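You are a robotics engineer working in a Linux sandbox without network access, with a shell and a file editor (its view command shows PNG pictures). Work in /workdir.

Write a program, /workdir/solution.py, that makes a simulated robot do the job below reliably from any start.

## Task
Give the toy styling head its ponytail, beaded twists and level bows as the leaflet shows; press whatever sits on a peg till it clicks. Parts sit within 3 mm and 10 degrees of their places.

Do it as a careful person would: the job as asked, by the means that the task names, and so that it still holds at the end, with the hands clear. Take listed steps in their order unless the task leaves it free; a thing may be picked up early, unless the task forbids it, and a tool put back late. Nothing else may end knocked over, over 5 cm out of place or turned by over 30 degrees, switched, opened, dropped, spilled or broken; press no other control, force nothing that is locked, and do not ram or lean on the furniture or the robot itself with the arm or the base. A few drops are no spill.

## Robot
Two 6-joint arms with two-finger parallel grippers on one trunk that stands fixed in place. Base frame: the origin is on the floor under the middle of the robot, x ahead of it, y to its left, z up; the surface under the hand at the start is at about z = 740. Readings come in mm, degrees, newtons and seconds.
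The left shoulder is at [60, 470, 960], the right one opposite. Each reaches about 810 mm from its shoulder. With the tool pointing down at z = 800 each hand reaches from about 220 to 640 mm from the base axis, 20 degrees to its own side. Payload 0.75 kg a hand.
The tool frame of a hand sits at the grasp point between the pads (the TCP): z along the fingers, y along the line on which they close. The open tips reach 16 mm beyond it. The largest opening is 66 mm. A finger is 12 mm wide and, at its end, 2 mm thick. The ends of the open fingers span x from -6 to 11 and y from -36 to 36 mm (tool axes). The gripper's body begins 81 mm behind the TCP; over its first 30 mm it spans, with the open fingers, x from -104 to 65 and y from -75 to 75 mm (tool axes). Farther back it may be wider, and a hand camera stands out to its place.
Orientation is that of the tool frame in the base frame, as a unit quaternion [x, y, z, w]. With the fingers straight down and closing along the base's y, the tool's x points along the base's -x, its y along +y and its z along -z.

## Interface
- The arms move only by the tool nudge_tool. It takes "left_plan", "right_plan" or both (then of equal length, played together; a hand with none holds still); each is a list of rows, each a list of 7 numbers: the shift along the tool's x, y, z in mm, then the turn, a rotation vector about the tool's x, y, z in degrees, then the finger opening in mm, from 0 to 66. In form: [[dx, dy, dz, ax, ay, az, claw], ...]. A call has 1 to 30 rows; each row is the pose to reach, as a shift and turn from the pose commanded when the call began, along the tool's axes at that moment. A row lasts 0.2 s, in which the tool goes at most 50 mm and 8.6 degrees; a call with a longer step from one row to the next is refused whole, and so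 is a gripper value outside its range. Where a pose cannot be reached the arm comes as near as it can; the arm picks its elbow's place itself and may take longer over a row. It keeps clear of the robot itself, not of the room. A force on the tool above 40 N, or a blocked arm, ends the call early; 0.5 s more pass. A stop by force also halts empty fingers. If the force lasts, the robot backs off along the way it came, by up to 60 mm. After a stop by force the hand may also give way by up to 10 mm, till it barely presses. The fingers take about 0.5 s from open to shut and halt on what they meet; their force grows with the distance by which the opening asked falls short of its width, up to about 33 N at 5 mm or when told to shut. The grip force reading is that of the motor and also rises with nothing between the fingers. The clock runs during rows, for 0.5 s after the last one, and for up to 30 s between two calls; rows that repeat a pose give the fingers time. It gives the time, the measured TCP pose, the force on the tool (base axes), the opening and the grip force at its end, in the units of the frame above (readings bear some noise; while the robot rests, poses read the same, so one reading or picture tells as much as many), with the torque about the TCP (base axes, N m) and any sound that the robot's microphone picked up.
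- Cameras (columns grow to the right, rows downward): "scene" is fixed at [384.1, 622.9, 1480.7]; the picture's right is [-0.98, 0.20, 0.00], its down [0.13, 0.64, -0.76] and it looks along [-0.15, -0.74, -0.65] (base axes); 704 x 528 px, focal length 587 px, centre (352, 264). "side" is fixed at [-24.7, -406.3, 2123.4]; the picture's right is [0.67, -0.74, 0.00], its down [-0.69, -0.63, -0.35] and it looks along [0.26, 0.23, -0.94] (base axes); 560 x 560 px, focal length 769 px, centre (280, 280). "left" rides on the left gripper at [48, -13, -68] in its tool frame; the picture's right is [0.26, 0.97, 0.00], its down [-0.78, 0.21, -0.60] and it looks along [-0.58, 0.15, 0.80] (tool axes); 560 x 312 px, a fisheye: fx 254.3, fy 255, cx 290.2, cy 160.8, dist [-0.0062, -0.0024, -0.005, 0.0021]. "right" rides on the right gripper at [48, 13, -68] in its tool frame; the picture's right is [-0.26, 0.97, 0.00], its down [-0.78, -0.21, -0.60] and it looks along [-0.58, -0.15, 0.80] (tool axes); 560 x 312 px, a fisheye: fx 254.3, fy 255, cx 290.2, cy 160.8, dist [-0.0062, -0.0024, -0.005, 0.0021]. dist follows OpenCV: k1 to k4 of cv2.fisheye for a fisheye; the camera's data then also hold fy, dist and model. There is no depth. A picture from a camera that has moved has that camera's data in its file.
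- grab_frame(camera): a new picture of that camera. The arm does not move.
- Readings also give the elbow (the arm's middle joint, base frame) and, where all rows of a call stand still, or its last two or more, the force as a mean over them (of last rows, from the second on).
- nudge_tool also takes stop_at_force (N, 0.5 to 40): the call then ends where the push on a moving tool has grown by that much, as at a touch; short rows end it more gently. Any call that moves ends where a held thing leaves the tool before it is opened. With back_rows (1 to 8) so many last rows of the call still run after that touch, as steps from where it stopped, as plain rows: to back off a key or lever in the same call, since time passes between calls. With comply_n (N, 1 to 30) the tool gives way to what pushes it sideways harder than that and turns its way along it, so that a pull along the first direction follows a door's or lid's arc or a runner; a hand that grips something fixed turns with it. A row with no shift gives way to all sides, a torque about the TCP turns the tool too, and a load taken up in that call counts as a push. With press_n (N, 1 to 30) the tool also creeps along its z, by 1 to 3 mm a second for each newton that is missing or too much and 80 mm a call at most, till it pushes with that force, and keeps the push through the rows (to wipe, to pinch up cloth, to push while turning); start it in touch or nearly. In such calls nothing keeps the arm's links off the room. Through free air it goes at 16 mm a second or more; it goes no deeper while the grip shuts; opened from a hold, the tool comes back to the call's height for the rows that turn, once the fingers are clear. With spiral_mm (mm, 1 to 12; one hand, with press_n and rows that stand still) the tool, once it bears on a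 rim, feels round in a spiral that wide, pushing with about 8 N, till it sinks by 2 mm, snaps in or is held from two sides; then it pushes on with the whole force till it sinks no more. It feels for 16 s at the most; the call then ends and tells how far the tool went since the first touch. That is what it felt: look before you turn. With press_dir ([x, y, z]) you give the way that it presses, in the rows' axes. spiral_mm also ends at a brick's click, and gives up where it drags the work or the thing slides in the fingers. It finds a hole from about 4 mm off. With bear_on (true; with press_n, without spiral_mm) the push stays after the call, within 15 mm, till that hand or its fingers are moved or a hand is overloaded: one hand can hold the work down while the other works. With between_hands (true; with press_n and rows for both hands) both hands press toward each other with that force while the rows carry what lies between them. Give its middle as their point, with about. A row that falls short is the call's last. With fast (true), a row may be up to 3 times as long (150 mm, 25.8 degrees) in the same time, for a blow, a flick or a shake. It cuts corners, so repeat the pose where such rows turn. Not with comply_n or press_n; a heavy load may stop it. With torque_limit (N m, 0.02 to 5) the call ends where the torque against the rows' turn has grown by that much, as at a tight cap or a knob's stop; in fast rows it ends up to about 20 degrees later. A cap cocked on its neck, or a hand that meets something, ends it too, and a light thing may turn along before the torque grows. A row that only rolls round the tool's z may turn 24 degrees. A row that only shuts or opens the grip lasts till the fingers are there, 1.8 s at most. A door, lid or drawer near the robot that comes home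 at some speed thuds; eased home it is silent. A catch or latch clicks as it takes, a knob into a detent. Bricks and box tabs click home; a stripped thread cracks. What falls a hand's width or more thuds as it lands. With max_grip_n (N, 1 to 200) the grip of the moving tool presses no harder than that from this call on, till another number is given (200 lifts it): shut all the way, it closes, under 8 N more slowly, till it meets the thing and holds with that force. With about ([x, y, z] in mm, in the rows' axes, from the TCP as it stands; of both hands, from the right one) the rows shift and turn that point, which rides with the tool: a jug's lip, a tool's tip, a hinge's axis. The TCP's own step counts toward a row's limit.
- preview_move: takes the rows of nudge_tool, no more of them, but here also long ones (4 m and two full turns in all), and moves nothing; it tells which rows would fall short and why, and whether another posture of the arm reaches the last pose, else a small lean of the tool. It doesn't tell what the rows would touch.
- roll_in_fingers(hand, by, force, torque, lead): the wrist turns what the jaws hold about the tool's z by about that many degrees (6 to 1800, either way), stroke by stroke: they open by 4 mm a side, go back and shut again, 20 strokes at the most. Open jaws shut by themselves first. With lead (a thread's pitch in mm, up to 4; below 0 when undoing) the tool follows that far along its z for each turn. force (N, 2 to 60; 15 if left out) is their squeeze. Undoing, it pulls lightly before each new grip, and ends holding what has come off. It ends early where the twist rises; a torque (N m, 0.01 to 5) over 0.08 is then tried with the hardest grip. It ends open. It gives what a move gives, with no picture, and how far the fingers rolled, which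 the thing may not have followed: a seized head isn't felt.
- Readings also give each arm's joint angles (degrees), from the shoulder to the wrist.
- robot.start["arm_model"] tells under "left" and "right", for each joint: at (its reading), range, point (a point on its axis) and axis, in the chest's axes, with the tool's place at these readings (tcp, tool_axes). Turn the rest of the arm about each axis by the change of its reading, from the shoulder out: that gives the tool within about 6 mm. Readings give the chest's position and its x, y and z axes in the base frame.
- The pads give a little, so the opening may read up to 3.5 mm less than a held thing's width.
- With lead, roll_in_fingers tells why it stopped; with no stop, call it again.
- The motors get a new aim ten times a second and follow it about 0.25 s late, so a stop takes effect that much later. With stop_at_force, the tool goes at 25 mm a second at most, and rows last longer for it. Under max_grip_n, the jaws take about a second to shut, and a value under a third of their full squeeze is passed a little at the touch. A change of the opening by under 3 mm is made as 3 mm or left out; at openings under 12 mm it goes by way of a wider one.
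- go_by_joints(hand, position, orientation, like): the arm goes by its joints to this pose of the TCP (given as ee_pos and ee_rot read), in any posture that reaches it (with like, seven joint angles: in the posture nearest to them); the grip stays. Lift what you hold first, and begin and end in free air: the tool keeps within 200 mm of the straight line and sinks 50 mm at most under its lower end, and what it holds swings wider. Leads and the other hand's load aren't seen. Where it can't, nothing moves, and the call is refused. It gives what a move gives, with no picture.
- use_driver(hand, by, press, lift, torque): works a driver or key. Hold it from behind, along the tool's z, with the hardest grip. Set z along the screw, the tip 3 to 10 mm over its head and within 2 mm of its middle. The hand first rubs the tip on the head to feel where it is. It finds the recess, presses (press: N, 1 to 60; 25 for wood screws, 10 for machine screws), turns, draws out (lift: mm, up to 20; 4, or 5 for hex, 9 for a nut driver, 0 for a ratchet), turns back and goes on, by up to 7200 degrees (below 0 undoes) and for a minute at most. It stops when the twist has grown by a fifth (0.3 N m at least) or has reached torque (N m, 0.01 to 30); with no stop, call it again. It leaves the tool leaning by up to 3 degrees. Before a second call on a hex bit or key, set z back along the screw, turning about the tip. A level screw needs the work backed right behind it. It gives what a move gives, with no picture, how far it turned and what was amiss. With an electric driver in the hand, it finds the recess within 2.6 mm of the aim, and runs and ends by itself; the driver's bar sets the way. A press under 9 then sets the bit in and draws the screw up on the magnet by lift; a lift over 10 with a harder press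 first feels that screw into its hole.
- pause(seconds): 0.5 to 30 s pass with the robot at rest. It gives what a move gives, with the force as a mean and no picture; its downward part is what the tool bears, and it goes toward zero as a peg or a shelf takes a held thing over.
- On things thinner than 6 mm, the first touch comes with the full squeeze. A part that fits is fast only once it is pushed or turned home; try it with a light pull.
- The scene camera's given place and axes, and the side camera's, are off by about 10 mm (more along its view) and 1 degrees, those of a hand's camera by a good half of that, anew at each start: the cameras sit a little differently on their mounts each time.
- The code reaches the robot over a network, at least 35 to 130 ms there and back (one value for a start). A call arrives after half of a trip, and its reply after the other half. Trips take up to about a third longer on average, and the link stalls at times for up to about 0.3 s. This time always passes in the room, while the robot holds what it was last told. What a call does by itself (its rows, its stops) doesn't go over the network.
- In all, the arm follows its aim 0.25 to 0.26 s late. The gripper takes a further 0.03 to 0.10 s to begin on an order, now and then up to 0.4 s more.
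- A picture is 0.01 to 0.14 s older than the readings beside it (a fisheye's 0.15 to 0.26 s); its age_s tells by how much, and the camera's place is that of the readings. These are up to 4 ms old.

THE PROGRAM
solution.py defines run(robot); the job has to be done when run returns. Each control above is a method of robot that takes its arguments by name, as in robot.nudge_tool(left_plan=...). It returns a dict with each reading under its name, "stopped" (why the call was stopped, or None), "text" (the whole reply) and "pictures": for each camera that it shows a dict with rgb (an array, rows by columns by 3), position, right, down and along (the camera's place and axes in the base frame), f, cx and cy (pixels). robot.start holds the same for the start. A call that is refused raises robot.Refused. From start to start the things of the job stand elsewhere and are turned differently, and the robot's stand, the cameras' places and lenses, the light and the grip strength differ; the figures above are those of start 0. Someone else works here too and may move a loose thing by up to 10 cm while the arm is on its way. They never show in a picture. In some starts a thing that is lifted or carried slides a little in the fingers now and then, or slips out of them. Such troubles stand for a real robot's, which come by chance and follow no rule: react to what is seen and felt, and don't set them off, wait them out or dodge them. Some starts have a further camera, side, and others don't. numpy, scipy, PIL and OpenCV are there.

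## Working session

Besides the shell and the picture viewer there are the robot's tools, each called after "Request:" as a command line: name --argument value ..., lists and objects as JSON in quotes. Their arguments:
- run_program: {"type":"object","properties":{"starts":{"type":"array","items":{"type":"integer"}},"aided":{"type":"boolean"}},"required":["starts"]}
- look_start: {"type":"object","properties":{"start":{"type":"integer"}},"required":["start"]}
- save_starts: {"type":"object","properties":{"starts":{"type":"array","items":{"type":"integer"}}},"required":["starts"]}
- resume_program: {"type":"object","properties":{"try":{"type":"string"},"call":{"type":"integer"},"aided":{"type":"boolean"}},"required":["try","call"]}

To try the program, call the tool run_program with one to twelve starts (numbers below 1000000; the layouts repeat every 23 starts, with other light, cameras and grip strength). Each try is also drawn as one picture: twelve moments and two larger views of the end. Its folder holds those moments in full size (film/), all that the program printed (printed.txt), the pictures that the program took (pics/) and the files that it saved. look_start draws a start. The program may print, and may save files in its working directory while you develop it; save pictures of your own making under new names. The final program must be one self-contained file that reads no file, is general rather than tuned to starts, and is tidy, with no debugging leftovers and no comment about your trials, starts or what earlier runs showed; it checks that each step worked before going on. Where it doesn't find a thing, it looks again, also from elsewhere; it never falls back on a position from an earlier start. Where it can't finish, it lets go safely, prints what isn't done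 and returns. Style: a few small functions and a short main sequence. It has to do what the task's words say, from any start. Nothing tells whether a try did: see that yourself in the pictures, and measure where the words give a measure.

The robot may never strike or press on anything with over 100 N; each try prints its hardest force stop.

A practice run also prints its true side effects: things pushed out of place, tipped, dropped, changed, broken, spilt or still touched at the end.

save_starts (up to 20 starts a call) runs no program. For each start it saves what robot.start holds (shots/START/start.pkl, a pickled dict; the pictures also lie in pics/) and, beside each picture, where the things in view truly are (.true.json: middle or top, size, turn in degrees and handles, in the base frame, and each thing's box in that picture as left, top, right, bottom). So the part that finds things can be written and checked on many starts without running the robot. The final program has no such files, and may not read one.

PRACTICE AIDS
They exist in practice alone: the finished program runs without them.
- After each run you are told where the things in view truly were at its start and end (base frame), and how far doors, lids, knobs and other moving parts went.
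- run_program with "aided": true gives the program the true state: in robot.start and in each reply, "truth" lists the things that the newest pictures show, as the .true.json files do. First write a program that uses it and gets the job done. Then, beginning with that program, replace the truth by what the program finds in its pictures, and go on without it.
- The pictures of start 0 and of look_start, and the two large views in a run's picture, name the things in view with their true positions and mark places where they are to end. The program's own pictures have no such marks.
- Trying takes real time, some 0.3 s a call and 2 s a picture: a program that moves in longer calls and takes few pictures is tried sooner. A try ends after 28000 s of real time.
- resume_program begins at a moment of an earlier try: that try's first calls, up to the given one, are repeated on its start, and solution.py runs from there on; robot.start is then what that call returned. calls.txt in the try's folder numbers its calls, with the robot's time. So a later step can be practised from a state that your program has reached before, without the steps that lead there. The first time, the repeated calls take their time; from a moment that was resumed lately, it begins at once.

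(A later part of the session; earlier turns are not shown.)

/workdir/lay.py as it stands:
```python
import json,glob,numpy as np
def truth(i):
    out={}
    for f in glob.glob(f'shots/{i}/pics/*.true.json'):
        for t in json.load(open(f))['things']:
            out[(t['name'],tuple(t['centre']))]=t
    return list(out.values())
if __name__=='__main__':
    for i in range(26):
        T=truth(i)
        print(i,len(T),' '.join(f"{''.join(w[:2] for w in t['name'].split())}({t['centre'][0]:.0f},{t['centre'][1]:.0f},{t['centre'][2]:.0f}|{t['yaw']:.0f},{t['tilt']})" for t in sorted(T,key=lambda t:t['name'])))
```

```bash
cd /workdir; cat an.py; cat vis.py; cat shape.py
```

```text
from explib import *
from scipy.optimize import least_squares
import json,glob
from lay import truth
F,FY,CX,CY=254.3,255.0,290.2,160.8; K=np.array([-0.0062,-0.0024,-0.005,0.0021])
def projc(X,intr=None):
    f,fy,cx,cy=intr if intr is not None else (F,FY,CX,CY)
    r=np.hypot(X[...,0],X[...,1])+1e-9; t=np.arctan2(r,X[...,2]); t2=t*t
    td=t*(1+t2*(K[0]+t2*(K[1]+t2*(K[2]+t2*K[3]))))
    return np.stack([cx+f*td*X[...,0]/r,cy+fy*td*X[...,1]/r],-1)
def proj(X,c,R,intr=None): return projc((np.asarray(X,float)-c)@R,intr)
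def camof(P): return np.array(P['position']),Rot.from_matrix(np.c_[P['right'],P['down'],P['along']]).as_matrix()
def pics(run):
    L=pickle.load(open(f'runs/{run}/log.pkl','rb')); out=[]
    for i,e in enumerate(L):
        if e['tag'].startswith('grab'):
            h=e['tag'][5:]; out.append(dict(i=i,h=h,P=e['rep']['pictures'][h],last=e['last'],cmd=e['cmd'],truth=e['rep'].get('truth')))
    return out
from scipy import ndimage as ndi
def raysof(uv,intr=None):
    f,fy,cx,cy=intr if intr is not None else (F,FY,CX,CY)
    x=(uv[...,0]-cx)/f; y=(uv[...,1]-cy)/fy; td=np.hypot(x,y)+1e-9; t=td.copy()
    for _ in range(6):
        t2=t*t; t=td/(1+t2*(K[0]+t2*(K[1]+t2*(K[2]+t2*K[3]))))
    return np.stack([np.sin(t)*x/td,np.sin(t)*y/td,np.cos(t)],-1)
HUE={'blue':(140,162),'green':(115,136),'pink':(212,245),'purple':(172,196),'yellow':(33,52)}
def blobs(im):
    hsv=cv2.cvtColor(im,cv2.COLOR_RGB2HSV_FULL).astype(int); out=[]
    for c,(a,b) in HUE.items():
        m=(hsv[...,0]>=a)&(hsv[...,0]<=b)&(hsv[...,1]>(95 if c in('purple','yellow','green','blue') else 65))&(hsv[...,2]>55)
        m=ndi.binary_fill_holes(ndi.binary_closing(m)); lab,n=ndi.label(m)
        for k in range(1,n+1):
            v,u=np.nonzero(lab==k)
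            if len(u)>25 and v.min()>1 and v.max()<310: out.append((c,np.array([u.mean(),v.mean()]),len(u)))
    return out
from an import *
def lathe(rings,n=40):
    a=np.arange(n)*2*np.pi/n
    return np.concatenate([np.c_[r*np.cos(a),r*np.sin(a),np.full(n,z)] for z,r in rings])
def drum(r,z0,z1,e=.5,n=40):
    a=np.linspace(0,np.pi/2,4)
    return lathe([(z0+e-e*np.sin(t),r-e+e*np.cos(t)) for t in a]+[(z1-e+e*np.sin(t),r-e+e*np.cos(t)) for t in a],n)
def ball(r,z,low=-np.pi/2,n=40):
    return lathe([(z+r*np.sin(t),r*np.cos(t)) for t in np.linspace(low,np.pi/2,n//2+1)],n)
def ramp(x,a,b): return np.clip((x-a)/(b-a),0,1)
HUES={'blue':(150,14,.36),'green':(125,13,.38),'pink':(229,20,.24),'purple':(184,14,.36),'yellow':(42,12,.38),'lilac':(180,20,.13)}
def colour_maps(rgb):
    f=cv2.GaussianBlur(rgb.astype(np.float32),(0,0),.7)
    hsv=cv2.cvtColor(f,cv2.COLOR_RGB2HSV); H,S,V=hsv[...,0]*256/360,hsv[...,1],hsv[...,2]
    M={c:ramp(np.abs((H-h+128)%256-128),w+3,w-3)*ramp(S,s-.05,s+.05)*ramp(V*S,14,26) for c,(h,w,s) in HUES.items()}
    g=(f[...,1]-(f[...,0]+f[...,2])/2)/(f[...,1]+10)
    M['mat']=ramp(g,.07,.11)*ramp(V,45,70)*(1-M['green'])
    top=np.percentile(V,80)
    M['dark']=ramp(V,.62*top,.5*top)*(1-M['mat'])*ramp(V*S,45,30)
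    M['white']=ramp(g,.11,.07)*ramp(V,.45*top,.6*top)*ramp(S,.27,.2)
    return M
def outline(X,step=3.):
    """X: points of a convex piece in camera axes -> i,j,w of samples on its outline, and the hull polygon"""
    z=unit(X.mean(0)); B=frame(z,[1,.01,.02]); Y=X@B
    if Y[:,2].min()<5: return None
    uv=(Y[:,:2]/Y[:,2:]*F).astype(np.float32); h=cv2.convexHull(uv,returnPoints=False)[:,0]
    if len(h)<3: return None
    k=np.roll(h,-1); L=np.linalg.norm(uv[k]-uv[h],axis=1); c=np.r_[0,np.cumsum(L)]
    n=int(np.clip(c[-1]/step,12,120)); t=(np.arange(n)+.5)*c[-1]/n; e=np.searchsorted(c,t)-1
    return h[e],k[e],((t-c[e])/L[e])[:,None]
def sample(img,uv):
    return cv2.remap(img,uv[...,0].astype(np.float32),uv[...,1].astype(np.float32),cv2.INTER_LINEAR,borderMode=cv2.BORDER_REPLICATE)
OPP=np.array([[.25,.25,.25],[.7,-.7,0],[-.4,-.4,.8]],np.float32)
def find_edges(ycc,m,u,n,reach):
    t=np.arange(-reach-4,reach+4.01,.5); tan=n[:,::-1]*[1,-1]
    G=u[:,None]+n[:,None]*t[:,None]
    pm=sum(sample(m,G+tan[:,None]*k) for k in(-1,0,1))/3; pc=sum(sample(ycc,G+tan[:,None]*k) for k in(-1,0,1))/3
    c=np.c_[np.zeros(len(u)),np.cumsum(pm,1)]; k=np.arange(8,len(t)-8)
    S=(c[:,k-1]-c[:,k-6])/5-(c[:,k+7]-c[:,k+2])/5
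    best=np.argmax(S-.25*np.abs(t[k])/max(reach,3),1); r=np.arange(len(u)); ok=S[r,best]>.55; b=k[best]
    for _ in range(2):
        W=pc[r[:,None],b[:,None]+np.arange(-6,7)]
        a,o=W[:,:3].mean(1),W[:,-3:].mean(1); d=a-o; dd=(d*d).sum(1)+1e-6
        al=np.clip(((W[:,2:-2]-o[:,None])*d[:,None]).sum(2)/dd[:,None],-.1,1.1)
        off=t[b]+(al.sum(1)-4.5)*.5
        b=np.clip(np.round((off-t[0])*2).astype(int),6,len(t)-7)
    return off,ok&(dd>18**2)&(np.abs(off)<=reach+.5)
def measure(pic,pieces,reach,blocked=None):
    """pieces: list of (colour, points in camera axes). -> list of (piece, i, j, w, edge pixel, normal)"""
    if 'maps' not in pic: pic['maps']=colour_maps(pic['rgb']); pic['ycc']=pic['rgb'].astype(np.float32)@OPP.T
    H,W=pic['rgb'].shape[:2]; lab=np.full((H,W),-1,np.int16); outs={}; depth={}
    for k,(col,X) in enumerate(pieces):
        if X[:,2].mean()<10: continue
        o=outline(X)
        if o is None: continue
        P=X[o[0]]*(1-o[2])+X[o[1]]*o[2]; outs[k]=o,projc(P); depth[k]=np.linalg.norm(P,axis=1).mean()
    for k in sorted(outs,key=lambda k:-depth[k]): cv2.fillPoly(lab,[np.round(outs[k][1]*16).astype(np.int32)],k,shift=4)
    if blocked is not None: lab[blocked]=-2
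    rank=np.array([depth.get(k,1e9) for k in range(len(pieces))]+[0,1e9]); cols=np.array([p[0] or '' for p in pieces]+['',''])
    res=[]
    for k,(o,u) in outs.items():
        col=pieces[k][0]
        if not col: continue
        d=np.roll(u,-1,0)-np.roll(u,1,0); n=np.c_[d[:,1],-d[:,0]]/(np.linalg.norm(d,axis=1)[:,None]+1e-9)
        if ((u-u.mean(0))*n).sum()<0: n=-n
        ok=(u[:,0]>5)&(u[:,0]<W-6)&(u[:,1]>4)&(u[:,1]<H-5)&(np.hypot(u[:,0]-CX,u[:,1]-CY)<262)
        at=lambda s:lab[tuple(np.clip(np.round(u+n*s).astype(int),0,[W-1,H-1]).T[::-1])]
        for s in (-2.5,-1.5): ok&=(at(s)==k)|((cols[at(s)]==col)&(rank[at(s)]>rank[k]))
        for s in (1.5,3.5): ok&=(at(s)!=k)&(rank[at(s)]>rank[k])&(cols[at(s)]!=col)
        if ok.sum()<3: continue
        off,good=find_edges(pic['ycc'],pic['maps'][col],u[ok],n[ok],reach); idx=np.nonzero(ok)[0][good]
        if len(idx)>=3: res.append((k,o[0][idx],o[1][idx],o[2][idx],u[idx]+n[idx]*off[good][:,None],n[idx]))
    return res,outs
def draw(pic,res,outs,sc=2):
    im=cv2.resize(pic['rgb'][...,::-1],None,fx=sc,fy=sc,interpolation=cv2.INTER_CUBIC)
    T=lambda u:np.round(((u+.5)*sc-.5)*16).astype(np.int32)
    for o,u in outs.values(): cv2.polylines(im,[T(u)],True,(0,255,255),1,cv2.LINE_AA,4)
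    for r in res:
        for u in T(r[4]): cv2.circle(im,tuple(int(x) for x in u),20,(0,0,255),-1,cv2.LINE_AA,4)
    return im
from vis import *
SH=dict(hcx=0,c_x=0,hr=54,hz=54,hx=54,hcz=103,s_az=79,s_el=45,s_z=0,s_x=0,s_d=58,s_r=10,s_t=4,g_az=145,g_el=33,g_z=0,g_x=0,g_d=58,g_r=7.5,g_t=4,pr=2.8,pl=9,c_d=57,c_r=13,base_r=60,base_h=12,base_e=4,
 be_r=10,be_h=15,be_e=2.5,bo_r=12,bo_z=9.5,ri_r=16,ri_h=12,ri_e=3.5,sc_r=21,sc_h=14,sc_e=5,pu_r=26,pu_z=21,
 tw_r=10,tw_h=19,tw_e=1,tw_b=3.8,tw_l=50,tw_p=2.8,tw_t=60,st_f=12.5,st_fh=4,st_r=9,st_l=38,st_t=48,st_p=2.8,st_e=2,bw_r=6.5,bw_h=15,bw_l=19,bw_w=8.5,bw_wh=13,bw_e=2.5,bw_n=3)
def axis(az,el): az,el=np.radians([az,el]); return np.array([np.cos(az)*np.cos(el),np.sin(az)*np.cos(el),np.sin(el)])
def model(name,p):
    if name=='head':
        out=[('dark',ball(1,0,n=64)*[p['hx'],p['hr'],p['hz']]+[p['hcx'],0,p['hcz']]),('lilac',drum(p['base_r'],-p['base_e'],p['base_h'],p['base_e'],64)[96:]),(None,drum(22,10,60)),(None,ball(14,0,n=12)+[0,50,p['hcz']-8]),(None,ball(14,0,n=12)+[0,-50,p['hcz']-8]),(None,drum(14,0,5,n=8)+[0,68,0]),(None,drum(14,0,5,n=8)+[0,-68,0])]
        for col,k,sg in(('pink','s',1),('blue','s',-1),('green','g',1),('green','g',-1)):
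            R=frame(axis(sg*p[k+'_az'],p[k+'_el']),[0,0,1]); o=np.array([p[k+'_x'],0,p['hcz']+p[k+'_z']]); d=p[k+'_d']
            out+=[(col,drum(p[k+'_r'],d-p[k+'_t'],d)@R.T+o),(col,drum(p['pr'],d,d+p['pl'],.8)@R.T+o)]
        d=p['c_d']+p['hcz']
        return out+[('dark',drum(p['c_r'],d-4,d)+[p['c_x'],0,0]),('dark',drum(p['pr'],d,d+p['pl'],.8)+[p['c_x'],0,0])]
    col=name.split()[0]
    if 'bead' in name: return [(col,drum(p['be_r'],0,p['be_h'],p['be_e']))]
    if 'bobble' in name: return [(col,ball(p['bo_r'],p['bo_z'],-np.arcsin(p['bo_z']/p['bo_r'])))]
    if 'puff' in name: return [('dark',ball(p['pu_r'],p['pu_z'],-np.arcsin(p['pu_z']/p['pu_r'])))]
    if 'ring' in name: return [(col,drum(p['ri_r'],0,p['ri_h'],p['ri_e']))]
    if 'scrunchie' in name: return [(col,drum(p['sc_r'],0,p['sc_h'],p['sc_e']))]
    if 'twist' in name: return [(col,drum(p['tw_r'],0,p['tw_h'],p['tw_e'])),('dark',drum(p['tw_b'],p['tw_h'],p['tw_l'])),('white',drum(p['tw_p'],p['tw_l'],p['tw_t'],.8))]
    if 'stem' in name: return [('dark',drum(p['st_f'],0,p['st_fh'])),('dark',drum(p['st_r'],0,p['st_l'],p['st_e'])),('white',drum(p['st_p'],p['st_l'],p['st_t'],.8))]
    if 'bow' in name:
        e=p['bw_e']; c=drum(e,0,p['bw_wh'],1,16)
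        wing=np.concatenate([c+[x,y*s,0] for x,y in((p['bw_l']-e,p['bw_w']-e),(5,p['bw_n']-e)) for s in(1,-1)])
        return [(col,drum(p['bw_r'],0,p['bw_h'],1.5)),(col,wing),(col,wing*[-1,1,1])]
def true_pose(t):
    c=np.array(t['centre'],float)
    if t['tilt']<45: return np.array([c[0],c[1],740.]),Rz(np.radians(t['yaw']))
    return None
```

```bash
cd /workdir; cat batch.py; cat fing.py; cat t12.py; cat lay.py; cat mont.py; cat e3.py
```

```text
from shape import *
import scipy.sparse as sp, scipy.sparse.linalg as spl
def tpose(t):
    r=true_pose(t)
    if r: return r
    a=axis(t['yaw']-(90 if 'stem' in t['name'] else 0),90-t['tilt']); return np.array(t['centre'])-a*t['size'][2]/2,frame(a,[0,0,1])
def fingermask(V,h):
    S=np.array([v['P']['rgb'].max(2) for v in V if v['h']==h]); m=np.percentile(S,75,axis=0)<105; m[:,225:355]=False; m[:85]=False
    return cv2.dilate(ndi.binary_opening(m,iterations=2).astype(np.uint8),np.ones((9,9)))>0
def solve(V,objs,p,free,reaches,log=True,osig=.4):
    keys=list(free); p0=dict(p); o0=[(o[1].copy(),o[2].copy()) for o in objs]
    for reach in reaches:
        M=[model(o[0],p) for o in objs]; dM=[]
        for k in keys:
            q=dict(p); q[k]+=.01; dM.append([[ (b[1]-a[1])/.01 for a,b in zip(m,model(o[0],q))] for o,m in zip(objs,M)])
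        idx=[(a,b) for a,m in enumerate(M) for b in range(len(m))]
        N=len(keys)+6*len(objs)+6*len(V); H=np.zeros((N,N)); g=np.zeros(N); allr=[]
        for vi,v in enumerate(V):
            pcs=[(M[a][b][0],(M[a][b][1]@objs[a][2].T+objs[a][1]-v['c'])@v['R']) for a,b in idx]
            res,outs=measure(v['P'],pcs,reach,v['mask']); v['res']=res,outs; rr=[]
            for k,i,j,w,e,n in res:
                a,b=idx[k]; Xc=pcs[k][1][i]*(1-w)+pcs[k][1][j]*w; u=projc(Xc); r=((e-u)*n).sum(1)
                G=np.stack([((projc(Xc+d*.01)-u)*n).sum(1)/.01 for d in np.eye(3)],1)@v['R'].T
                Xw=Xc@v['R'].T+v['c']; J=np.zeros((len(r),N))
                for ki in range(len(keys)):
                    D=dM[ki][a][b]
                    if D.any(): J[:,ki]=(((D[i]*(1-w)+D[j]*w)@objs[a][2].T)*G).sum(1)
                o=len(keys)+6*a; J[:,o:o+3]=G; J[:,o+3:o+6]=np.cross(Xw-objs[a][1],G)
                o=len(keys)+6*len(objs)+6*vi; J[:,o:o+3]=-G; J[:,o+3:o+6]=-np.cross(Xw-v['c'],G)
                s=max(.5,reach/4); W=1/(1+(r/s)**2)/s**2*min(1,25/len(r)); nz=np.nonzero(J.any(0))[0]; Jn=J[:,nz]
                H[np.ix_(nz,nz)]+=Jn.T@(Jn*W[:,None]); g[nz]+=Jn.T@(W*r); rr.append(r)
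            v['rms']=1.48*np.median(np.abs(np.concatenate(rr))) if rr else 9; v['n']=sum(map(len,rr)); allr+=rr
        sig=[3]*len(keys); d=[p0[k]-p[k] for k in keys]
        for o,(a,b) in zip(objs,o0):
            lying='twist' in o[0] or 'stem' in o[0]
            sig+=[20,20,.01,1e-5,1e-5,.2] if o[0]=='head' else [2,2,1,.1,.1,.1] if lying else [osig,osig,.01,1e-5,1e-5,.02]; d+=[*(a-o[1]),*rv(b@o[2].T)]
        for v in V: sig+=[15]*3+[.05]*3; d+=[0]*6
        w=1/np.array(sig)**2; C=np.linalg.inv(H+np.diag(w)); x=C@(g+w*np.array(d))
        for k,dx in zip(keys,x): p[k]+=dx
        for a,o in enumerate(objs): dx=x[len(keys)+6*a:][:6]; o[1]=o[1]+dx[:3]; o[2]=ex(dx[3:])@o[2]
        for a,v in enumerate(V):
            k=len(keys)+6*len(objs)+6*a; dx=x[k:k+6]; v['c']=v['c']+dx[:3]; v['R']=ex(dx[3:])@v['R']; v['C']=C[k:k+6,k:k+6]
        if log: print(reach,sum(map(len,allr)),1.48*np.median(np.abs(np.concatenate(allr))))
    return dict(zip(keys,np.sqrt(np.diag(C))))
def armcam(v,x):
    h=v['h']; q=jq(v['last'],h); p,R=fk(h,q); c,Rc=camof(v['P']); p2,R2=fk(h,q+x[:6])
    return p2+R2@(R.T@(c-p)+x[6:9]),R2@ex(x[9:12])@R.T@Rc
def rough(V,T,extra):
    L=[(t['name'].split()[0],np.array(t['centre']),t['size']) for t in T if t['name'].split()[0] in HUE and 'twist' not in t['name']]+extra
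    for v in V: v['B']=blobs(v['P']['rgb'])
    for h in SG:
        x=np.zeros(12); W=[v for v in V if v['h']==h]
        for gate in(30,15,8):
            M=[]
            for v in W:
                c,R=armcam(v,x); m=[]
                for col,X,sz in L:
                    u=proj(X,c,R); cand=[b for b in v['B'] if b[0]==col and np.linalg.norm(b[1]-u)<gate and .4<b[2]/(.78*sz[0]*sz[1]*(254/np.linalg.norm(X-c))**2)<1.6]
                    if cand: m.append((X,min(cand,key=lambda b:np.linalg.norm(b[1]-u))[1]))
                if m: M.append((v,np.array([a for a,b in m]),np.array([b for a,b in m])))
            r=least_squares(lambda x:np.r_[np.concatenate([(proj(X,*armcam(v,x))-U).ravel() for v,X,U in M]),x/([.02]*6+[4]*3+[.01]*3)],x,loss='soft_l1'); x=r.x
        print(h,len(r.fun),np.median(np.abs(r.fun)),np.degrees(x[:6]).round(1),x[6:9].round(1),np.degrees(x[9:]).round(1))
        for v in W: v['c'],v['R']=armcam(v,x)
from vis import *
np.set_printoptions(suppress=True,linewidth=200,precision=2)
FP=dict(a=6,b=12,t=14,w=6,e=2,y0=0,y1=0,y2=0,t2=14)
def finger(p,gap,sg):
    P=np.array([[p['w'],p['y0'],16],[-p['w'],p['y0'],16],[p['w'],p['e'],16],[-p['w'],p['e'],16],[p['b'],p['y1'],-20],[-p['a'],p['y1'],-20],[p['b'],p['t'],-20],[-p['a'],p['t2'],-20]],float)
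    P[:,0]+=2.7; P[:,1]=(P[:,1]+gap/2)*sg; return P
def mount0(h):
    s=-SG[h]; a=unit([-.5768,.153*s,.8024]); r=unit([.2565*s,.9665,0]); r=unit(r-a*(r@a)); return np.array([47,-12*s,-67.5]),np.c_[r,np.cross(a,r),a]
if __name__=='__main__':
    G=[]
    for i in range(26):
        s=pickle.load(open(f'shots/{i}/start.pkl','rb'))
        for h in SG: G.append([h,[(s['pictures'][h],s[h+'_finger_gap'])],*mount0(h)])
    V=pics('006_start23'); G[47][1]=[(v['P'],v['last']['right_finger_gap']) for v in V[:5]]; G[47][2]=G[47][2]+[-7,-2,-3]
    print([g for _,g in G[47][1]])
    from mont import mont
    ims=[]
    for P,gap in G[47][1][:3]+G[47][1][4:]:
        c,R=G[47][2:]; pcs=[('dark',(finger(FP,gap,s)-c)@R) for s in(1,-1)]
        P2=dict(P); P2['rgb']=(255*(P['rgb']/255.)**.6).astype(np.uint8); res,outs=measure(P,pcs,10); ims.append(draw(P2,res,outs,1))
    mont(ims,'v/a.png',2,1.5)
from an import *
np.set_printoptions(suppress=True,linewidth=200,precision=2)
def grav(h,q):
    P,R,pts,ax=chain(h,q); ms=[(1,(pts[1]+pts[2])/2,.9),(2,(pts[2]+pts[3])/2,.9),(4,(P+pts[3]*2)/3,.3),(5,P-R[:,2]*100-R[:,0]*20,.6)]
    return np.array([sum(m*9.81*np.cross(X-pts[j],[0,0,-1])@ax[j] for k,X,m in ms if k>=j) for j in range(6)])/1000
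for run in('005_start0','006_start23'):
  L=pickle.load(open(f'runs/{run}/log.pkl','rb'))
  for h in ('right','left'):
    D=[];q0=None
    for i,e in enumerate(L):
        if e['tag'] in('move '+h,'goj '+h):
            l=e['last']; q=jq(l,h); q=ik(h,l[h+'_ee_pos'],Rot.from_quat(l[h+'_ee_rot']).as_matrix(),q); qc=ik(h,*e['cmd'][h],q)
            if qc is None: continue
            if q0 is not None and e['tag'][0]=='m':
                pp=[ik(h,c0[0]*.1+e['cmd'][h][0]*.9,e['cmd'][h][1]@ex(.1*rv(e['cmd'][h][1].T@c0[1])),q)]
                if pp[0] is not None: D.append(np.r_[np.degrees(q-qc),np.degrees(qc-pp[0])*10,grav(h,q),np.degrees(q-q0)])
            q0=q; c0=e['cmd'][h]
    D=np.array(D); print(run,h)
    for j in range(6):
        d=D[(np.abs(D[:,6+j])>1.5)&(D[:,6+j]*D[:,18+j]>0)]; s=np.sign(d[:,6+j]); g=d[:,12+j]
        A=np.c_[g,-s,-s*np.abs(g)]; x=np.linalg.lstsq(A.T@A+np.diag([.1,0,.5]),A.T@d[:,j],rcond=None)[0]; print(' ',j,len(d),'sag/Nm, play, play/Nm',x,'res',(A@x-d[:,j]).std().round(2),'g',g.min().round(1),g.max().round(1))
ALL,objs,p=pickle.load(open('b7.pkl','rb'))
from mont import mont
ims=[]
for v in (ALL[3],ALL[10],ALL[12],ALL[13]):
    im=v['P']['rgb'][...,::-1].copy(); im=(255*(im/255.)**.6).astype(np.uint8)
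    for (x,z),col in(((150,833),(0,0,255)),((150,800),(0,255,255))):
        u=proj(np.c_[np.full(40,x),np.linspace(-500,400,40),np.full(40,z)],v['c'],v['R']); cv2.polylines(im,[u.round().astype(np.int32)],False,col)
    ims.append(im)
mont(ims,'v/a.png',2)
import json,glob,numpy as np
def truth(i):
    out={}
    for f in glob.glob(f'shots/{i}/pics/*.true.json'):
        for t in json.load(open(f))['things']:
            out[(t['name'],tuple(t['centre']))]=t
    return list(out.values())
if __name__=='__main__':
    for i in range(26):
        T=truth(i)
        print(i,len(T),' '.join(f"{''.join(w[:2] for w in t['name'].split())}({t['centre'][0]:.0f},{t['centre'][1]:.0f},{t['centre'][2]:.0f}|{t['yaw']:.0f},{t['tilt']})" for t in sorted(T,key=lambda t:t['name'])))
import sys,cv2,numpy as np
def mont(files,out,cols=2,scale=1.0,crop=None,label=True):
    ims=[]
    for f in files:
        im=cv2.imread(f) if isinstance(f,str) else f
        if crop: im=im[crop[1]:crop[3],crop[0]:crop[2]]
        im=cv2.resize(im,None,fx=scale,fy=scale,interpolation=cv2.INTER_CUBIC if scale>1 else cv2.INTER_AREA)
        if label and isinstance(f,str): cv2.putText(im,f.split('/')[-1][:-4],(3,14),0,.5,(0,255,255),1)
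        ims.append(im)
    H=max(i.shape[0] for i in ims);W=max(i.shape[1] for i in ims)
    ims=[cv2.copyMakeBorder(i,0,H-i.shape[0],0,W-i.shape[1],cv2.BORDER_CONSTANT) for i in ims]
    while len(ims)%cols: ims.append(np.zeros_like(ims[0]))
    cv2.imwrite(out,np.vstack([np.hstack(ims[i:i+cols]) for i in range(0,len(ims),cols)]))
if __name__=='__main__':
    a=sys.argv[1:]; crop=None
    if a[2].count(',')==3: crop=list(map(int,a.pop(2).split(',')))
    mont(a[2:],'v/a.png',int(a[0]),float(a[1]),crop)
HC=np.array([400,-110,840.])
def run(robot):
    s=R_(robot)
    D=frame([0,0,-1],[-1,0,0])
    s.goj('left',[250,330,1100],D)
    h='right'
    s.goj(h,[300,-280,900],D)
    for g in (66,45,22,10,0):
        s.move(h,[300,-280,900],D,gap=g,hold=5); s.grab(h)
    s.gap[h]=66
    def near(h,X,R,d=28):
        X=np.array(X,float)
        s.move(h,[*s.cmd[h][0][:2],max(860,s.cmd[h][0][2])],s.cmd[h][1],hold=0)
        s.move(h,[*(X-R[:,2]*d)[:2],860],R,hold=0)
        s.move(h,X-R[:,2]*d+[0,0,8],R); s.grab(h)
    near(h,[263,-292,756],D)
    near(h,[296,-195,756],frame([0,0,-1],[0,1,0]))
    near(h,[356,-359,756],D)
    near(h,[430,-347,760],frame([0,0,-1],[0,-1,0]))
    near(h,[430,-347,760],frame([0,0,-1],[1,0,0]))
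    near(h,[384,-245,787],frame([0,0,-1],[0,-1,0]))
    s.move(h,[384,-245,980],frame([0,0,-1],[0,-1,0]))
    s.move(h,[400,-110,945],frame([0,0,-1],[0,-1,0])); s.grab(h)
    s.move(h,[400,-110,945],D); s.grab(h)
    s.move(h,[400,-110,1000],D)
    s.goj(h,[250,-330,1100],D)
    h='left'
    s.goj(h,[300,150,900],D)
    near(h,[365,158,760],D)
    near(h,[365,158,760],frame([0,0,-1],[0,1,0]))
    near(h,[435,192,760],D)
    near(h,[523,153,756],frame([.3,0,-1],[-1,0,0]))
    near(h,[262,87,756],D)
    near(h,[496,11,756],frame([.2,-.4,-1],[0,1,0]),35)
    s.move(h,[300,150,900],D)
    # leaflet
    for y,z in((-60,870),(-180,870)):
        p,R=cam_pose(h,[500,y+30,z+120],[635,y-20,z],[0,0,-1])
        if s.goj(h,[350,100,1050],D): 
            if s.goj(h,p+[-30,0,50],R): s.move(h,p,R); s.grab(h); s.move(h,p+[-30,0,50],R)
    s.goj(h,[250,330,1100],D)
    h='right'
    for y,z in((-170,920),(-170,830),(-300,920),(-300,830),(-390,860)):
        X=np.array([540+(z-740)*.73,y,z]); p,R=cam_pose(h,X+np.array([-.7,0,.7])*140,X,[0,0,-1])
        if s.goj(h,p+[-30,0,50],R): s.move(h,p,R); s.grab(h); s.move(h,p+[-30,0,50],R)
    s.save()
```

View /workdir/start0/pics/000_scene.png

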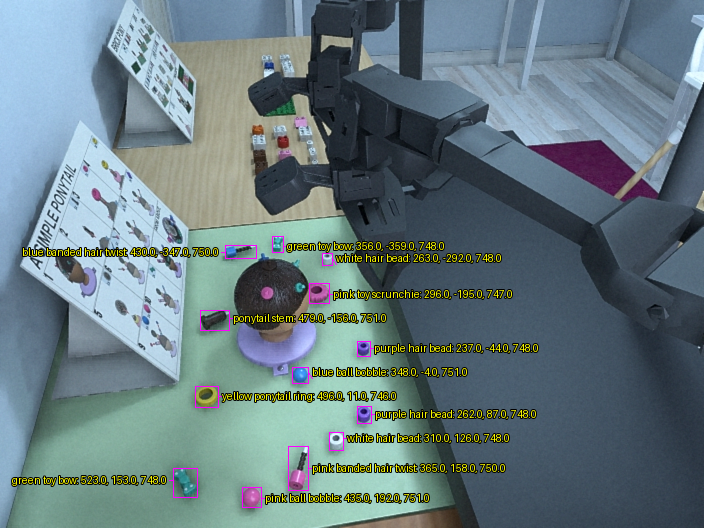

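```bash
cd /workdir; rm -f v5.pkl b5.pkl; python3 lay.py | cut -c1-520 | head -24; python3 -c "
from lay import *
for t in truth(0): print(t)
"; ls runs runs/006_start23 runs/006_start23/pics; tail -5 runs/006_start23/printed.txt
```

```text
0 14 blbabo(348,-4,751|139,0) blbahatw(430,-347,750|-166,90) cuhapu(384,-245,763|-83,0) grtobo(523,153,748|-62,0) grtobo(356,-359,748|78,0) pibabo(435,192,751|39,0) pibahatw(365,158,750|-110,90) pitosc(296,-195,747|-14,0) post(479,-156,751|-60,95) puhabe(262,87,748|-123,0) puhabe(237,-44,748|88,0) whhabe(263,-292,748|105,0) whhabe(310,126,748|135,0) yepori(496,11,746|81,0)
1 14 blbabo(256,-383,751|-114,0) blbahatw(521,-451,750|12,90) cuhapu(479,-291,763|-54,0) grtobo(440,45,748|-95,0) grtobo(505,-204,748|-14,0) pibabo(511,-50,751|-136,0) pibahatw(601,115,750|-148,90) pitosc(327,-355,747|97,0) post(381,28,751|-150,95) puhabe(299,107,748|-12,0) puhabe(350,-245,748|-167,0) whhabe(462,-364,748|-8,0) whhabe(255,-59,748|-142,0) yepori(316,-191,746|-83,0)
2 14 blbabo(355,-195,751|-14,0) blbahatw(497,-420,750|73,90) cuhapu(445,-283,763|-85,0) grtobo(501,-28,748|-160,0) grtobo(302,-381,748|-22,0) pibabo(356,60,751|162,0) pibahatw(340,-86,750|92,90) pitosc(397,-394,747|-177,0) post(537,-262,751|179,95) puhabe(325,-22,748|-63,0) puhabe(257,-213,748|156,0) whhabe(359,-338,748|147,0) whhabe(259,-285,748|-79,0) yepori(530,-152,746|33,0)
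3 14 blbabo(390,-95,751|152,0) blbahatw(501,-112,750|98,90) cuhapu(578,-50,763|-94,0) grtobo(321,135,748|-131,0) grtobo(421,-37,748|13,0) pibabo(534,227,751|-84,0) pibahatw(563,54,750|152,90) pitosc(375,229,747|-88,0) post(514,24,751|-104,96) puhabe(354,-8,748|-101,0) puhabe(353,-201,748|-128,0) whhabe(582,-193,748|47,0) whhabe(412,291,748|6,0) yepori(556,326,746|-93,0)
4 14 blbabo(557,-88,751|-94,0) blbahatw(337,81,750|144,90) cuhapu(408,-154,763|-121,0) grtobo(365,200,748|-104,0) grtobo(438,-243,748|-25,0) pibabo(279,156,751|15,0) pibahatw(578,273,750|33,90) pitosc(265,-75,747|134,0) post(431,189,751|-155,95) puhabe(308,109,748|-87,0) puhabe(307,-272,748|114,0) whhabe(505,-223,748|-169,0) whhabe(488,135,748|52,0) yepori(309,221,746|-120,0)
5 14 blbabo(370,6,751|-129,0) blbahatw(453,-399,750|173,90) cuhapu(573,-226,763|136,0) grtobo(350,-102,748|28,0) grtobo(289,-53,748|113,0) pibabo(476,14,751|-168,0) pibahatw(583,-23,750|-15,90) pitosc(406,-210,747|-171,0) post(588,46,751|-34,95) puhabe(614,134,748|92,0) puhabe(463,-319,748|33,0) whhabe(403,-297,748|143,0) whhabe(351,125,748|-2,0) yepori(440,64,746|93,0)
6 14 blbabo(442,-299,751|-112,0) blbahatw(462,-368,750|50,90) cuhapu(480,-25,763|56,0) grtobo(365,33,748|-167,0) grtobo(200,-220,748|-155,0) pibabo(556,122,751|-5,0) pibahatw(369,82,750|164,90) pitosc(282,19,747|-44,0) post(361,161,751|-56,95) puhabe(283,131,748|40,0) puhabe(263,-169,748|16,0) whhabe(276,-353,748|-135,0) whhabe(472,-187,748|-46,0) yepori(524,52,746|-1,0)
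7 14 blbabo(389,-223,751|-125,0) blbahatw(537,-132,750|118,90) cuhapu(305,-115,763|-17,0) grtobo(514,60,748|27,0) grtobo(468,-361,748|52,0) pibabo(451,212,751|134,0) pibahatw(491,-213,750|108,90) pitosc(399,-298,747|-86,0) post(379,135,751|134,95) puhabe(337,-271,748|108,0) puhabe(491,144,748|127,0) whhabe(501,-284,748|78,0) whhabe(363,62,748|128,0) yepori(300,198,746|-158,0)
8 14 blbabo(338,-101,751|151,0) blbahatw(498,-163,750|-9,90) cuhapu(322,-23,763|-102,0) grtobo(498,89,748|-101,0) grtobo(511,-228,748|114,0) pibabo(410,70,751|-102,0) pibahatw(557,184,750|94,90) pitosc(315,-325,747|-86,0) post(362,243,751|148,95) puhabe(479,253,748|85,0) puhabe(300,-239,748|152,0) whhabe(541,28,748|120,0) whhabe(388,131,748|-54,0) yepori(361,-155,746|100,0)
9 14 blbabo(340,-180,751|-169,0) blbahatw(529,-387,750|11,90) cuhapu(406,-327,763|130,0) grtobo(384,-234,748|-77,0) grtobo(322,-345,748|-128,0) pibabo(561,166,751|-109,0) pibahatw(527,-266,750|101,90) pitosc(308,-275,747|100,0) post(523,100,751|143,95) puhabe(296,40,748|-74,0) puhabe(304,-109,748|-65,0) whhabe(552,-201,748|171,0) whhabe(498,-200,748|146,0) yepori(261,-18,746|153,0)
10 14 blbabo(561,-82,751|87,0) blbahatw(405,-70,750|-12,90) cuhapu(538,-223,763|-15,0) grtobo(450,-135,748|-151,0) grtobo(426,-228,748|-29,0) pibabo(349,171,751|22,0) pibahatw(502,266,750|41,90) pitosc(382,-159,747|90,0) post(370,106,751|167,95) puhabe(441,183,748|131,0) puhabe(305,-24,748|-96,0) whhabe(357,41,748|5,0) whhabe(388,293,748|106,0) yepori(597,200,746|157,0)
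11 14 blbabo(322,-88,751|-15,0) blbahatw(411,-414,750|24,90) cuhapu(263,-422,763|128,0) grtobo(534,-226,748|-131,0) grtobo(430,-335,748|21,0) pibabo(468,101,751|-108,0) pibahatw(399,-54,750|-171,90) pitosc(309,-151,747|-171,0) post(497,-280,751|-96,95) puhabe(265,-282,748|-87,0) puhabe(462,7,748|-87,0) whhabe(338,-260,748|3,0) whhabe(365,35,748|-130,0) yepori(298,46,746|151,0)
12 14 blbabo(596,-59,751|43,0) blbahatw(304,-344,750|-10,90) cuhapu(521,-234,763|-122,0) grtobo(360,-205,748|4,0) grtobo(448,-356,748|52,0) pibabo(513,103,751|-27,0) pibahatw(359,219,750|-103,90) pitosc(429,-286,747|30,0) post(568,93,751|12,95) puhabe(425,-226,748|92,0) puhabe(342,-117,748|-164,0) whhabe(529,-310,748|121,0) whhabe(567,-166,748|109,0) yepori(586,168,746|82,0)
13 14 blbabo(512,-366,751|-122,0) blbahatw(567,-322,750|0,90) cuhapu(325,-360,763|168,0) grtobo(327,-108,748|172,0) grtobo(380,-159,748|-130,0) pibabo(641,187,751|133,0) pibahatw(349,-52,750|156,90) pitosc(401,-258,747|-68,0) post(463,197,751|124,95) puhabe(536,33,748|-48,0) puhabe(493,-266,748|-141,0) whhabe(535,-264,748|-170,0) whhabe(415,27,748|72,0) yepori(385,160,746|78,0)
14 15 blbabo(446,-368,751|21,0) blbahatw(347,-251,750|-141,90) cuhapu(511,-325,763|-100,0) grtobo(539,-183,748|37,0) grtobo(355,-333,748|147,0) le(681,-285,873|-90,0) pibabo(327,-97,751|-47,0) pibahatw(417,119,750|-105,90) pitosc(299,30,747|-16,0) post(521,-249,751|-89,95) puhabe(302,-144,748|174,0) puhabe(288,-33,748|131,0) whhabe(276,-87,748|155,0) whhabe(436,-11,748|-93,0) yepori(366,-32,746|-141,0)
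15 15 blbabo(453,-70,751|163,0) blbahatw(281,-312,750|-72,90) cuhapu(444,-282,763|-163,0) grtobo(301,-25,748|-29,0) grtobo(457,-178,748|-102,0) le(637,-226,873|-90,0) pibabo(448,12,751|-122,0) pibahatw(319,-216,750|-44,90) pitosc(223,-234,747|-162,0) post(445,93,751|50,95) puhabe(315,29,748|-31,0) puhabe(349,-315,748|-13,0) whhabe(246,-408,748|-167,0) whhabe(211,116,748|6,0) yepori(265,-126,746|174,0)
16 16 blbabo(539,-102,751|72,0) blbahatw(371,-137,750|-10,90) cuhapu(471,-281,763|-149,0) flchdr(398,647,780|-87,0) grtobo(509,217,748|0,0) grtobo(246,-262,748|-49,0) grmipo(503,622,790|90,0) pibabo(301,81,751|42,0) pibahatw(330,335,750|137,90) pitosc(278,-184,747|68,0) post(351,194,751|30,95) puhabe(358,131,748|-152,0) puhabe(524,18,748|-157,0) whhabe(374,-63,748|153,0) whhabe(287,200,748|-21,0) yepori(527,144,746|-120,0)
17 15 blbabo(406,70,751|120,0) blbahatw(394,-160,750|-40,90) cuhapu(456,-286,763|19,0) grtobo(612,82,748|-2,0) grtobo(299,-179,748|-68,0) le(666,-172,873|-93,0) pibabo(467,194,751|-88,0) pibahatw(502,112,750|99,90) pitosc(359,-239,747|-165,0) post(507,-160,751|-132,95) puhabe(312,-68,748|-11,0) puhabe(533,-103,748|93,0) whhabe(301,15,748|-169,0) whhabe(254,-54,748|27,0) yepori(296,87,746|143,0)
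18 15 blbabo(479,-423,751|-30,0) blbahatw(397,-437,750|-150,90) cuhapu(458,-260,763|-150,0) grtobo(381,-43,748|106,0) grtobo(438,-361,748|18,0) le(737,-276,873|-90,0) pibabo(553,-12,751|-114,0) pibahatw(462,58,750|-135,90) pitosc(326,-198,747|-135,0) post(330,-273,751|-131,95) puhabe(342,-118,748|29,0) puhabe(551,-373,748|59,0) whhabe(575,-266,748|28,0) whhabe(557,-174,748|-122,0) yepori(313,81,746|143,0)
19 14 blbabo(501,-458,751|-107,0) blbahatw(443,-364,750|-170,90) cuhapu(279,-177,763|55,0) grtobo(502,-45,748|-175,0) grtobo(490,-290,748|153,0) pibabo(279,-66,751|-139,0) pibahatw(388,101,750|-139,90) pitosc(333,-322,747|170,0) post(275,52,751|-158,95) puhabe(349,-18,748|-24,0) puhabe(329,-414,748|77,0) whhabe(325,-256,748|148,0) whhabe(554,-227,748|-134,0) yepori(416,5,746|72,0)
20 16 blbabo(353,-276,751|-153,0) blbahatw(406,-169,750|-15,90) cuhapu(499,-224,763|39,0) flchdr(398,547,780|-87,0) grtobo(248,82,748|67,0) grtobo(458,-320,748|-179,0) grmipo(503,522,790|90,0) pibabo(461,95,751|-140,0) pibahatw(288,-112,750|-87,90) pitosc(290,-184,747|-172,0) post(472,156,751|19,95) puhabe(329,107,748|-18,0) puhabe(401,-215,748|-166,0) whhabe(531,-117,748|-66,0) whhabe(395,132,748|77,0) yepori(402,77,746|51,0)
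21 14 blbabo(316,168,751|61,0) blbahatw(461,-61,750|-101,90) cuhapu(424,172,763|-14,0) grtobo(518,141,748|158,0) grtobo(355,-61,748|-104,0) pibabo(316,22,751|113,0) pibahatw(438,340,750|85,90) pitosc(368,-184,747|6,0) post(309,-35,751|1,95) puhabe(259,94,748|75,0) puhabe(464,-100,748|-60,0) whhabe(542,5,748|154,0) whhabe(549,275,748|62,0) yepori(422,256,746|-23,0)
22 15 blbabo(430,-398,751|41,0) blbahatw(410,-333,750|-29,90) cuhapu(282,-177,763|-40,0) grtobo(445,-26,748|-157,0) grtobo(529,-225,748|79,0) le(668,-259,873|-93,0) pibabo(292,6,751|132,0) pibahatw(514,-99,750|-15,90) pitosc(300,-297,747|-115,0) post(372,41,751|130,95) puhabe(418,124,748|-28,0) puhabe(360,-23,748|113,0) whhabe(477,-291,748|40,0) whhabe(452,48,748|-60,0) yepori(279,-58,746|28,0)
23 15 blbabo(348,-4,751|139,0) blbahatw(429,-347,750|-166,90) cuhapu(384,-246,763|-83,0) grtobo(523,153,748|-62,0) grtobo(355,-359,748|78,0) le(635,-236,873|-90,0) pibabo(435,192,751|39,0) pibahatw(365,158,750|-110,90) pitosc(296,-195,747|-14,0) post(479,-156,751|-60,95) puhabe(262,87,748|-123,0) puhabe(237,-44,748|88,0) whhabe(262,-292,748|105,0) whhabe(310,126,748|135,0) yepori(496,11,746|81,0)
{'name': 'pink toy scrunchie', 'centre': [296.0, -195.0, 747.0], 'size': [45.0, 43.0, 15.0], 'yaw': -14.0, 'tilt': 0, 'foot_top_z': [740.0, 755.0], 'box': [85, 16, 116, 51]}
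{'name': 'yellow ponytail ring', 'centre': [496.0, 11.0, 746.0], 'size': [34.0, 32.0, 12.0], 'yaw': 81.0, 'tilt': 0, 'foot_top_z': [740.0, 752.0], 'box': [187, 140, 204, 158]}
{'name': 'white hair bead', 'centre': [263.0, -292.0, 748.0], 'size': [21.0, 20.0, 16.0], 'yaw': 105.0, 'tilt': 0, 'foot_top_z': [740.0, 755.0], 'box': [58, 7, 76, 28]}
{'name': 'purple hair bead', 'centre': [262.0, 87.0, 748.0], 'size': [21.0, 20.0, 16.0], 'yaw': -123.0, 'tilt': 0, 'foot_top_z': [740.0, 755.0], 'box': [250, 21, 265, 37]}
{'name': 'white hair bead', 'centre': [310.0, 126.0, 748.0], 'size': [21.0, 20.0, 16.0], 'yaw': 135.0, 'tilt': 0, 'foot_top_z': [740.0, 755.0], 'box': [269, 57, 283, 72]}
{'name': 'purple hair bead', 'centre': [237.0, -44.0, 748.0], 'size': [21.0, 20.0, 16.0], 'yaw': 88.0, 'tilt': 0, 'foot_top_z': [740.0, 755.0], 'box': [169, -7, 188, 10]}
{'name': 'ponytail stem', 'centre': [479.0, -156.0, 751.0], 'size': [27.0, 26.0, 48.0], 'yaw': -60.0, 'tilt': 95, 'foot_top_z': [736.0, 766.0]}
{'name': 'curly hair puff', 'centre': [384.0, -245.0, 763.0], 'size': [54.0, 54.0, 47.0], 'yaw': -83.0, 'tilt': 0, 'foot_top_z': [740.0, 787.0], 'box': [63, 62, 90, 98]}
{'name': 'pink banded hair twist', 'centre': [365.0, 158.0, 750.0], 'size': [21.0, 21.0, 60.0], 'yaw': -110.0, 'tilt': 90, 'foot_top_z': [740.0, 761.0], 'box': [272, 90, 307, 116]}
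{'name': 'pink ball bobble', 'centre': [435.0, 192.0, 751.0], 'size': [25.0, 25.0, 22.0], 'yaw': 39.0, 'tilt': 0, 'foot_top_z': [740.0, 761.0], 'box': [290, 134, 305, 149]}
{'name': 'blue banded hair twist', 'centre': [430.0, -347.0, 750.0], 'size': [21.0, 21.0, 60.0], 'yaw': -166.0, 'tilt': 90, 'foot_top_z': [740.0, 761.0], 'box': [45, 78, 65, 112]}
{'name': 'blue ball bobble', 'centre': [348.0, -4.0, 751.0], 'size': [25.0, 25.0, 22.0], 'yaw': 139.0, 'tilt': 0, 'foot_top_z': [740.0, 761.0], 'box': [184, 63, 200, 80]}
{'name': 'green toy bow', 'centre': [523.0, 153.0, 748.0], 'size': [39.0, 18.0, 16.0], 'yaw': -62.0, 'tilt': 0, 'foot_top_z': [740.0, 755.0], 'box': [256, 169, 277, 182]}
{'name': 'green toy bow', 'centre': [356.0, -359.0, 748.0], 'size': [39.0, 18.0, 16.0], 'yaw': 78.0, 'tilt': 0, 'foot_top_z': [740.0, 755.0], 'box': [39, 51, 58, 74]}
runs:
003_start2
004_start0
005_start0
006_start23

runs/006_start23:
calls.txt
film
film.png
log.pkl
pics
printed.txt
solution.py

runs/006_start23/pics:
000_left.json
000_left.png
000_right.json
000_right.png
000_scene.json
000_scene.png
000_side.json
000_side.png
005_right.json
005_right.png
007_right.json
007_right.png
009_right.json
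009_right.png
012_right.json
012_right.png
014_right.json
014_right.png
019_right.json
019_right.png
024_right.json
024_right.png
029_right.json
029_right.png
034_right.json
034_right.png
039_right.json
039_right.png
044_right.json
044_right.png
047_right.json
047_right.png
050_right.json
050_right.png
058_left.json
058_left.png
063_left.json
063_left.png
068_left.json
068_left.png
072_left.json
072_left.png
077_left.json
077_left.png
082_left.json
082_left.png
091_right.json
091_right.png
095_right.json
095_right.png
100_right.json
100_right.png
105_right.json
105_right.png
82 move right [ 567. -301.  868.] err [-5.2 -0.4 -9.4] [-0.4  1.4 -0.1] F [-12.9, -3.7, 1.5] gap 66.0 0.0 stop None []
84 move right [ 537. -301.  918.] err [ -1.7  -0.8 -16.5] [-0.5  1.7 -0. ] F [13.8, 5.0, -2.2] gap 66.0 0.1 stop None []
85 goj right [ 558. -391.  948.] err [ -3.6  -4.  -21.8] [-0.5  2.6 -0.6] F [1.0, -0.7, -5.6] gap 66.0 0.1 stop None []
86 move right [ 588. -391.  898.] err [ -6.6   0.5 -10.2] [-0.3  1.4  0. ] F [-13.3, -2.1, 0.6] gap 66.0 0.0 stop None []
88 move right [ 558. -391.  948.] err [  0.9  -2.4 -19.5] [-0.3  1.9  0.1] F [15.3, 2.2, -1.4] gap 66.0 0.1 stop None []
```

```bash
cd /workdir; python3 mont.py 2 1.4 runs/006_start23/pics/0{19,24,34,39,44,47}_right.png
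```

```text
(no output)
```

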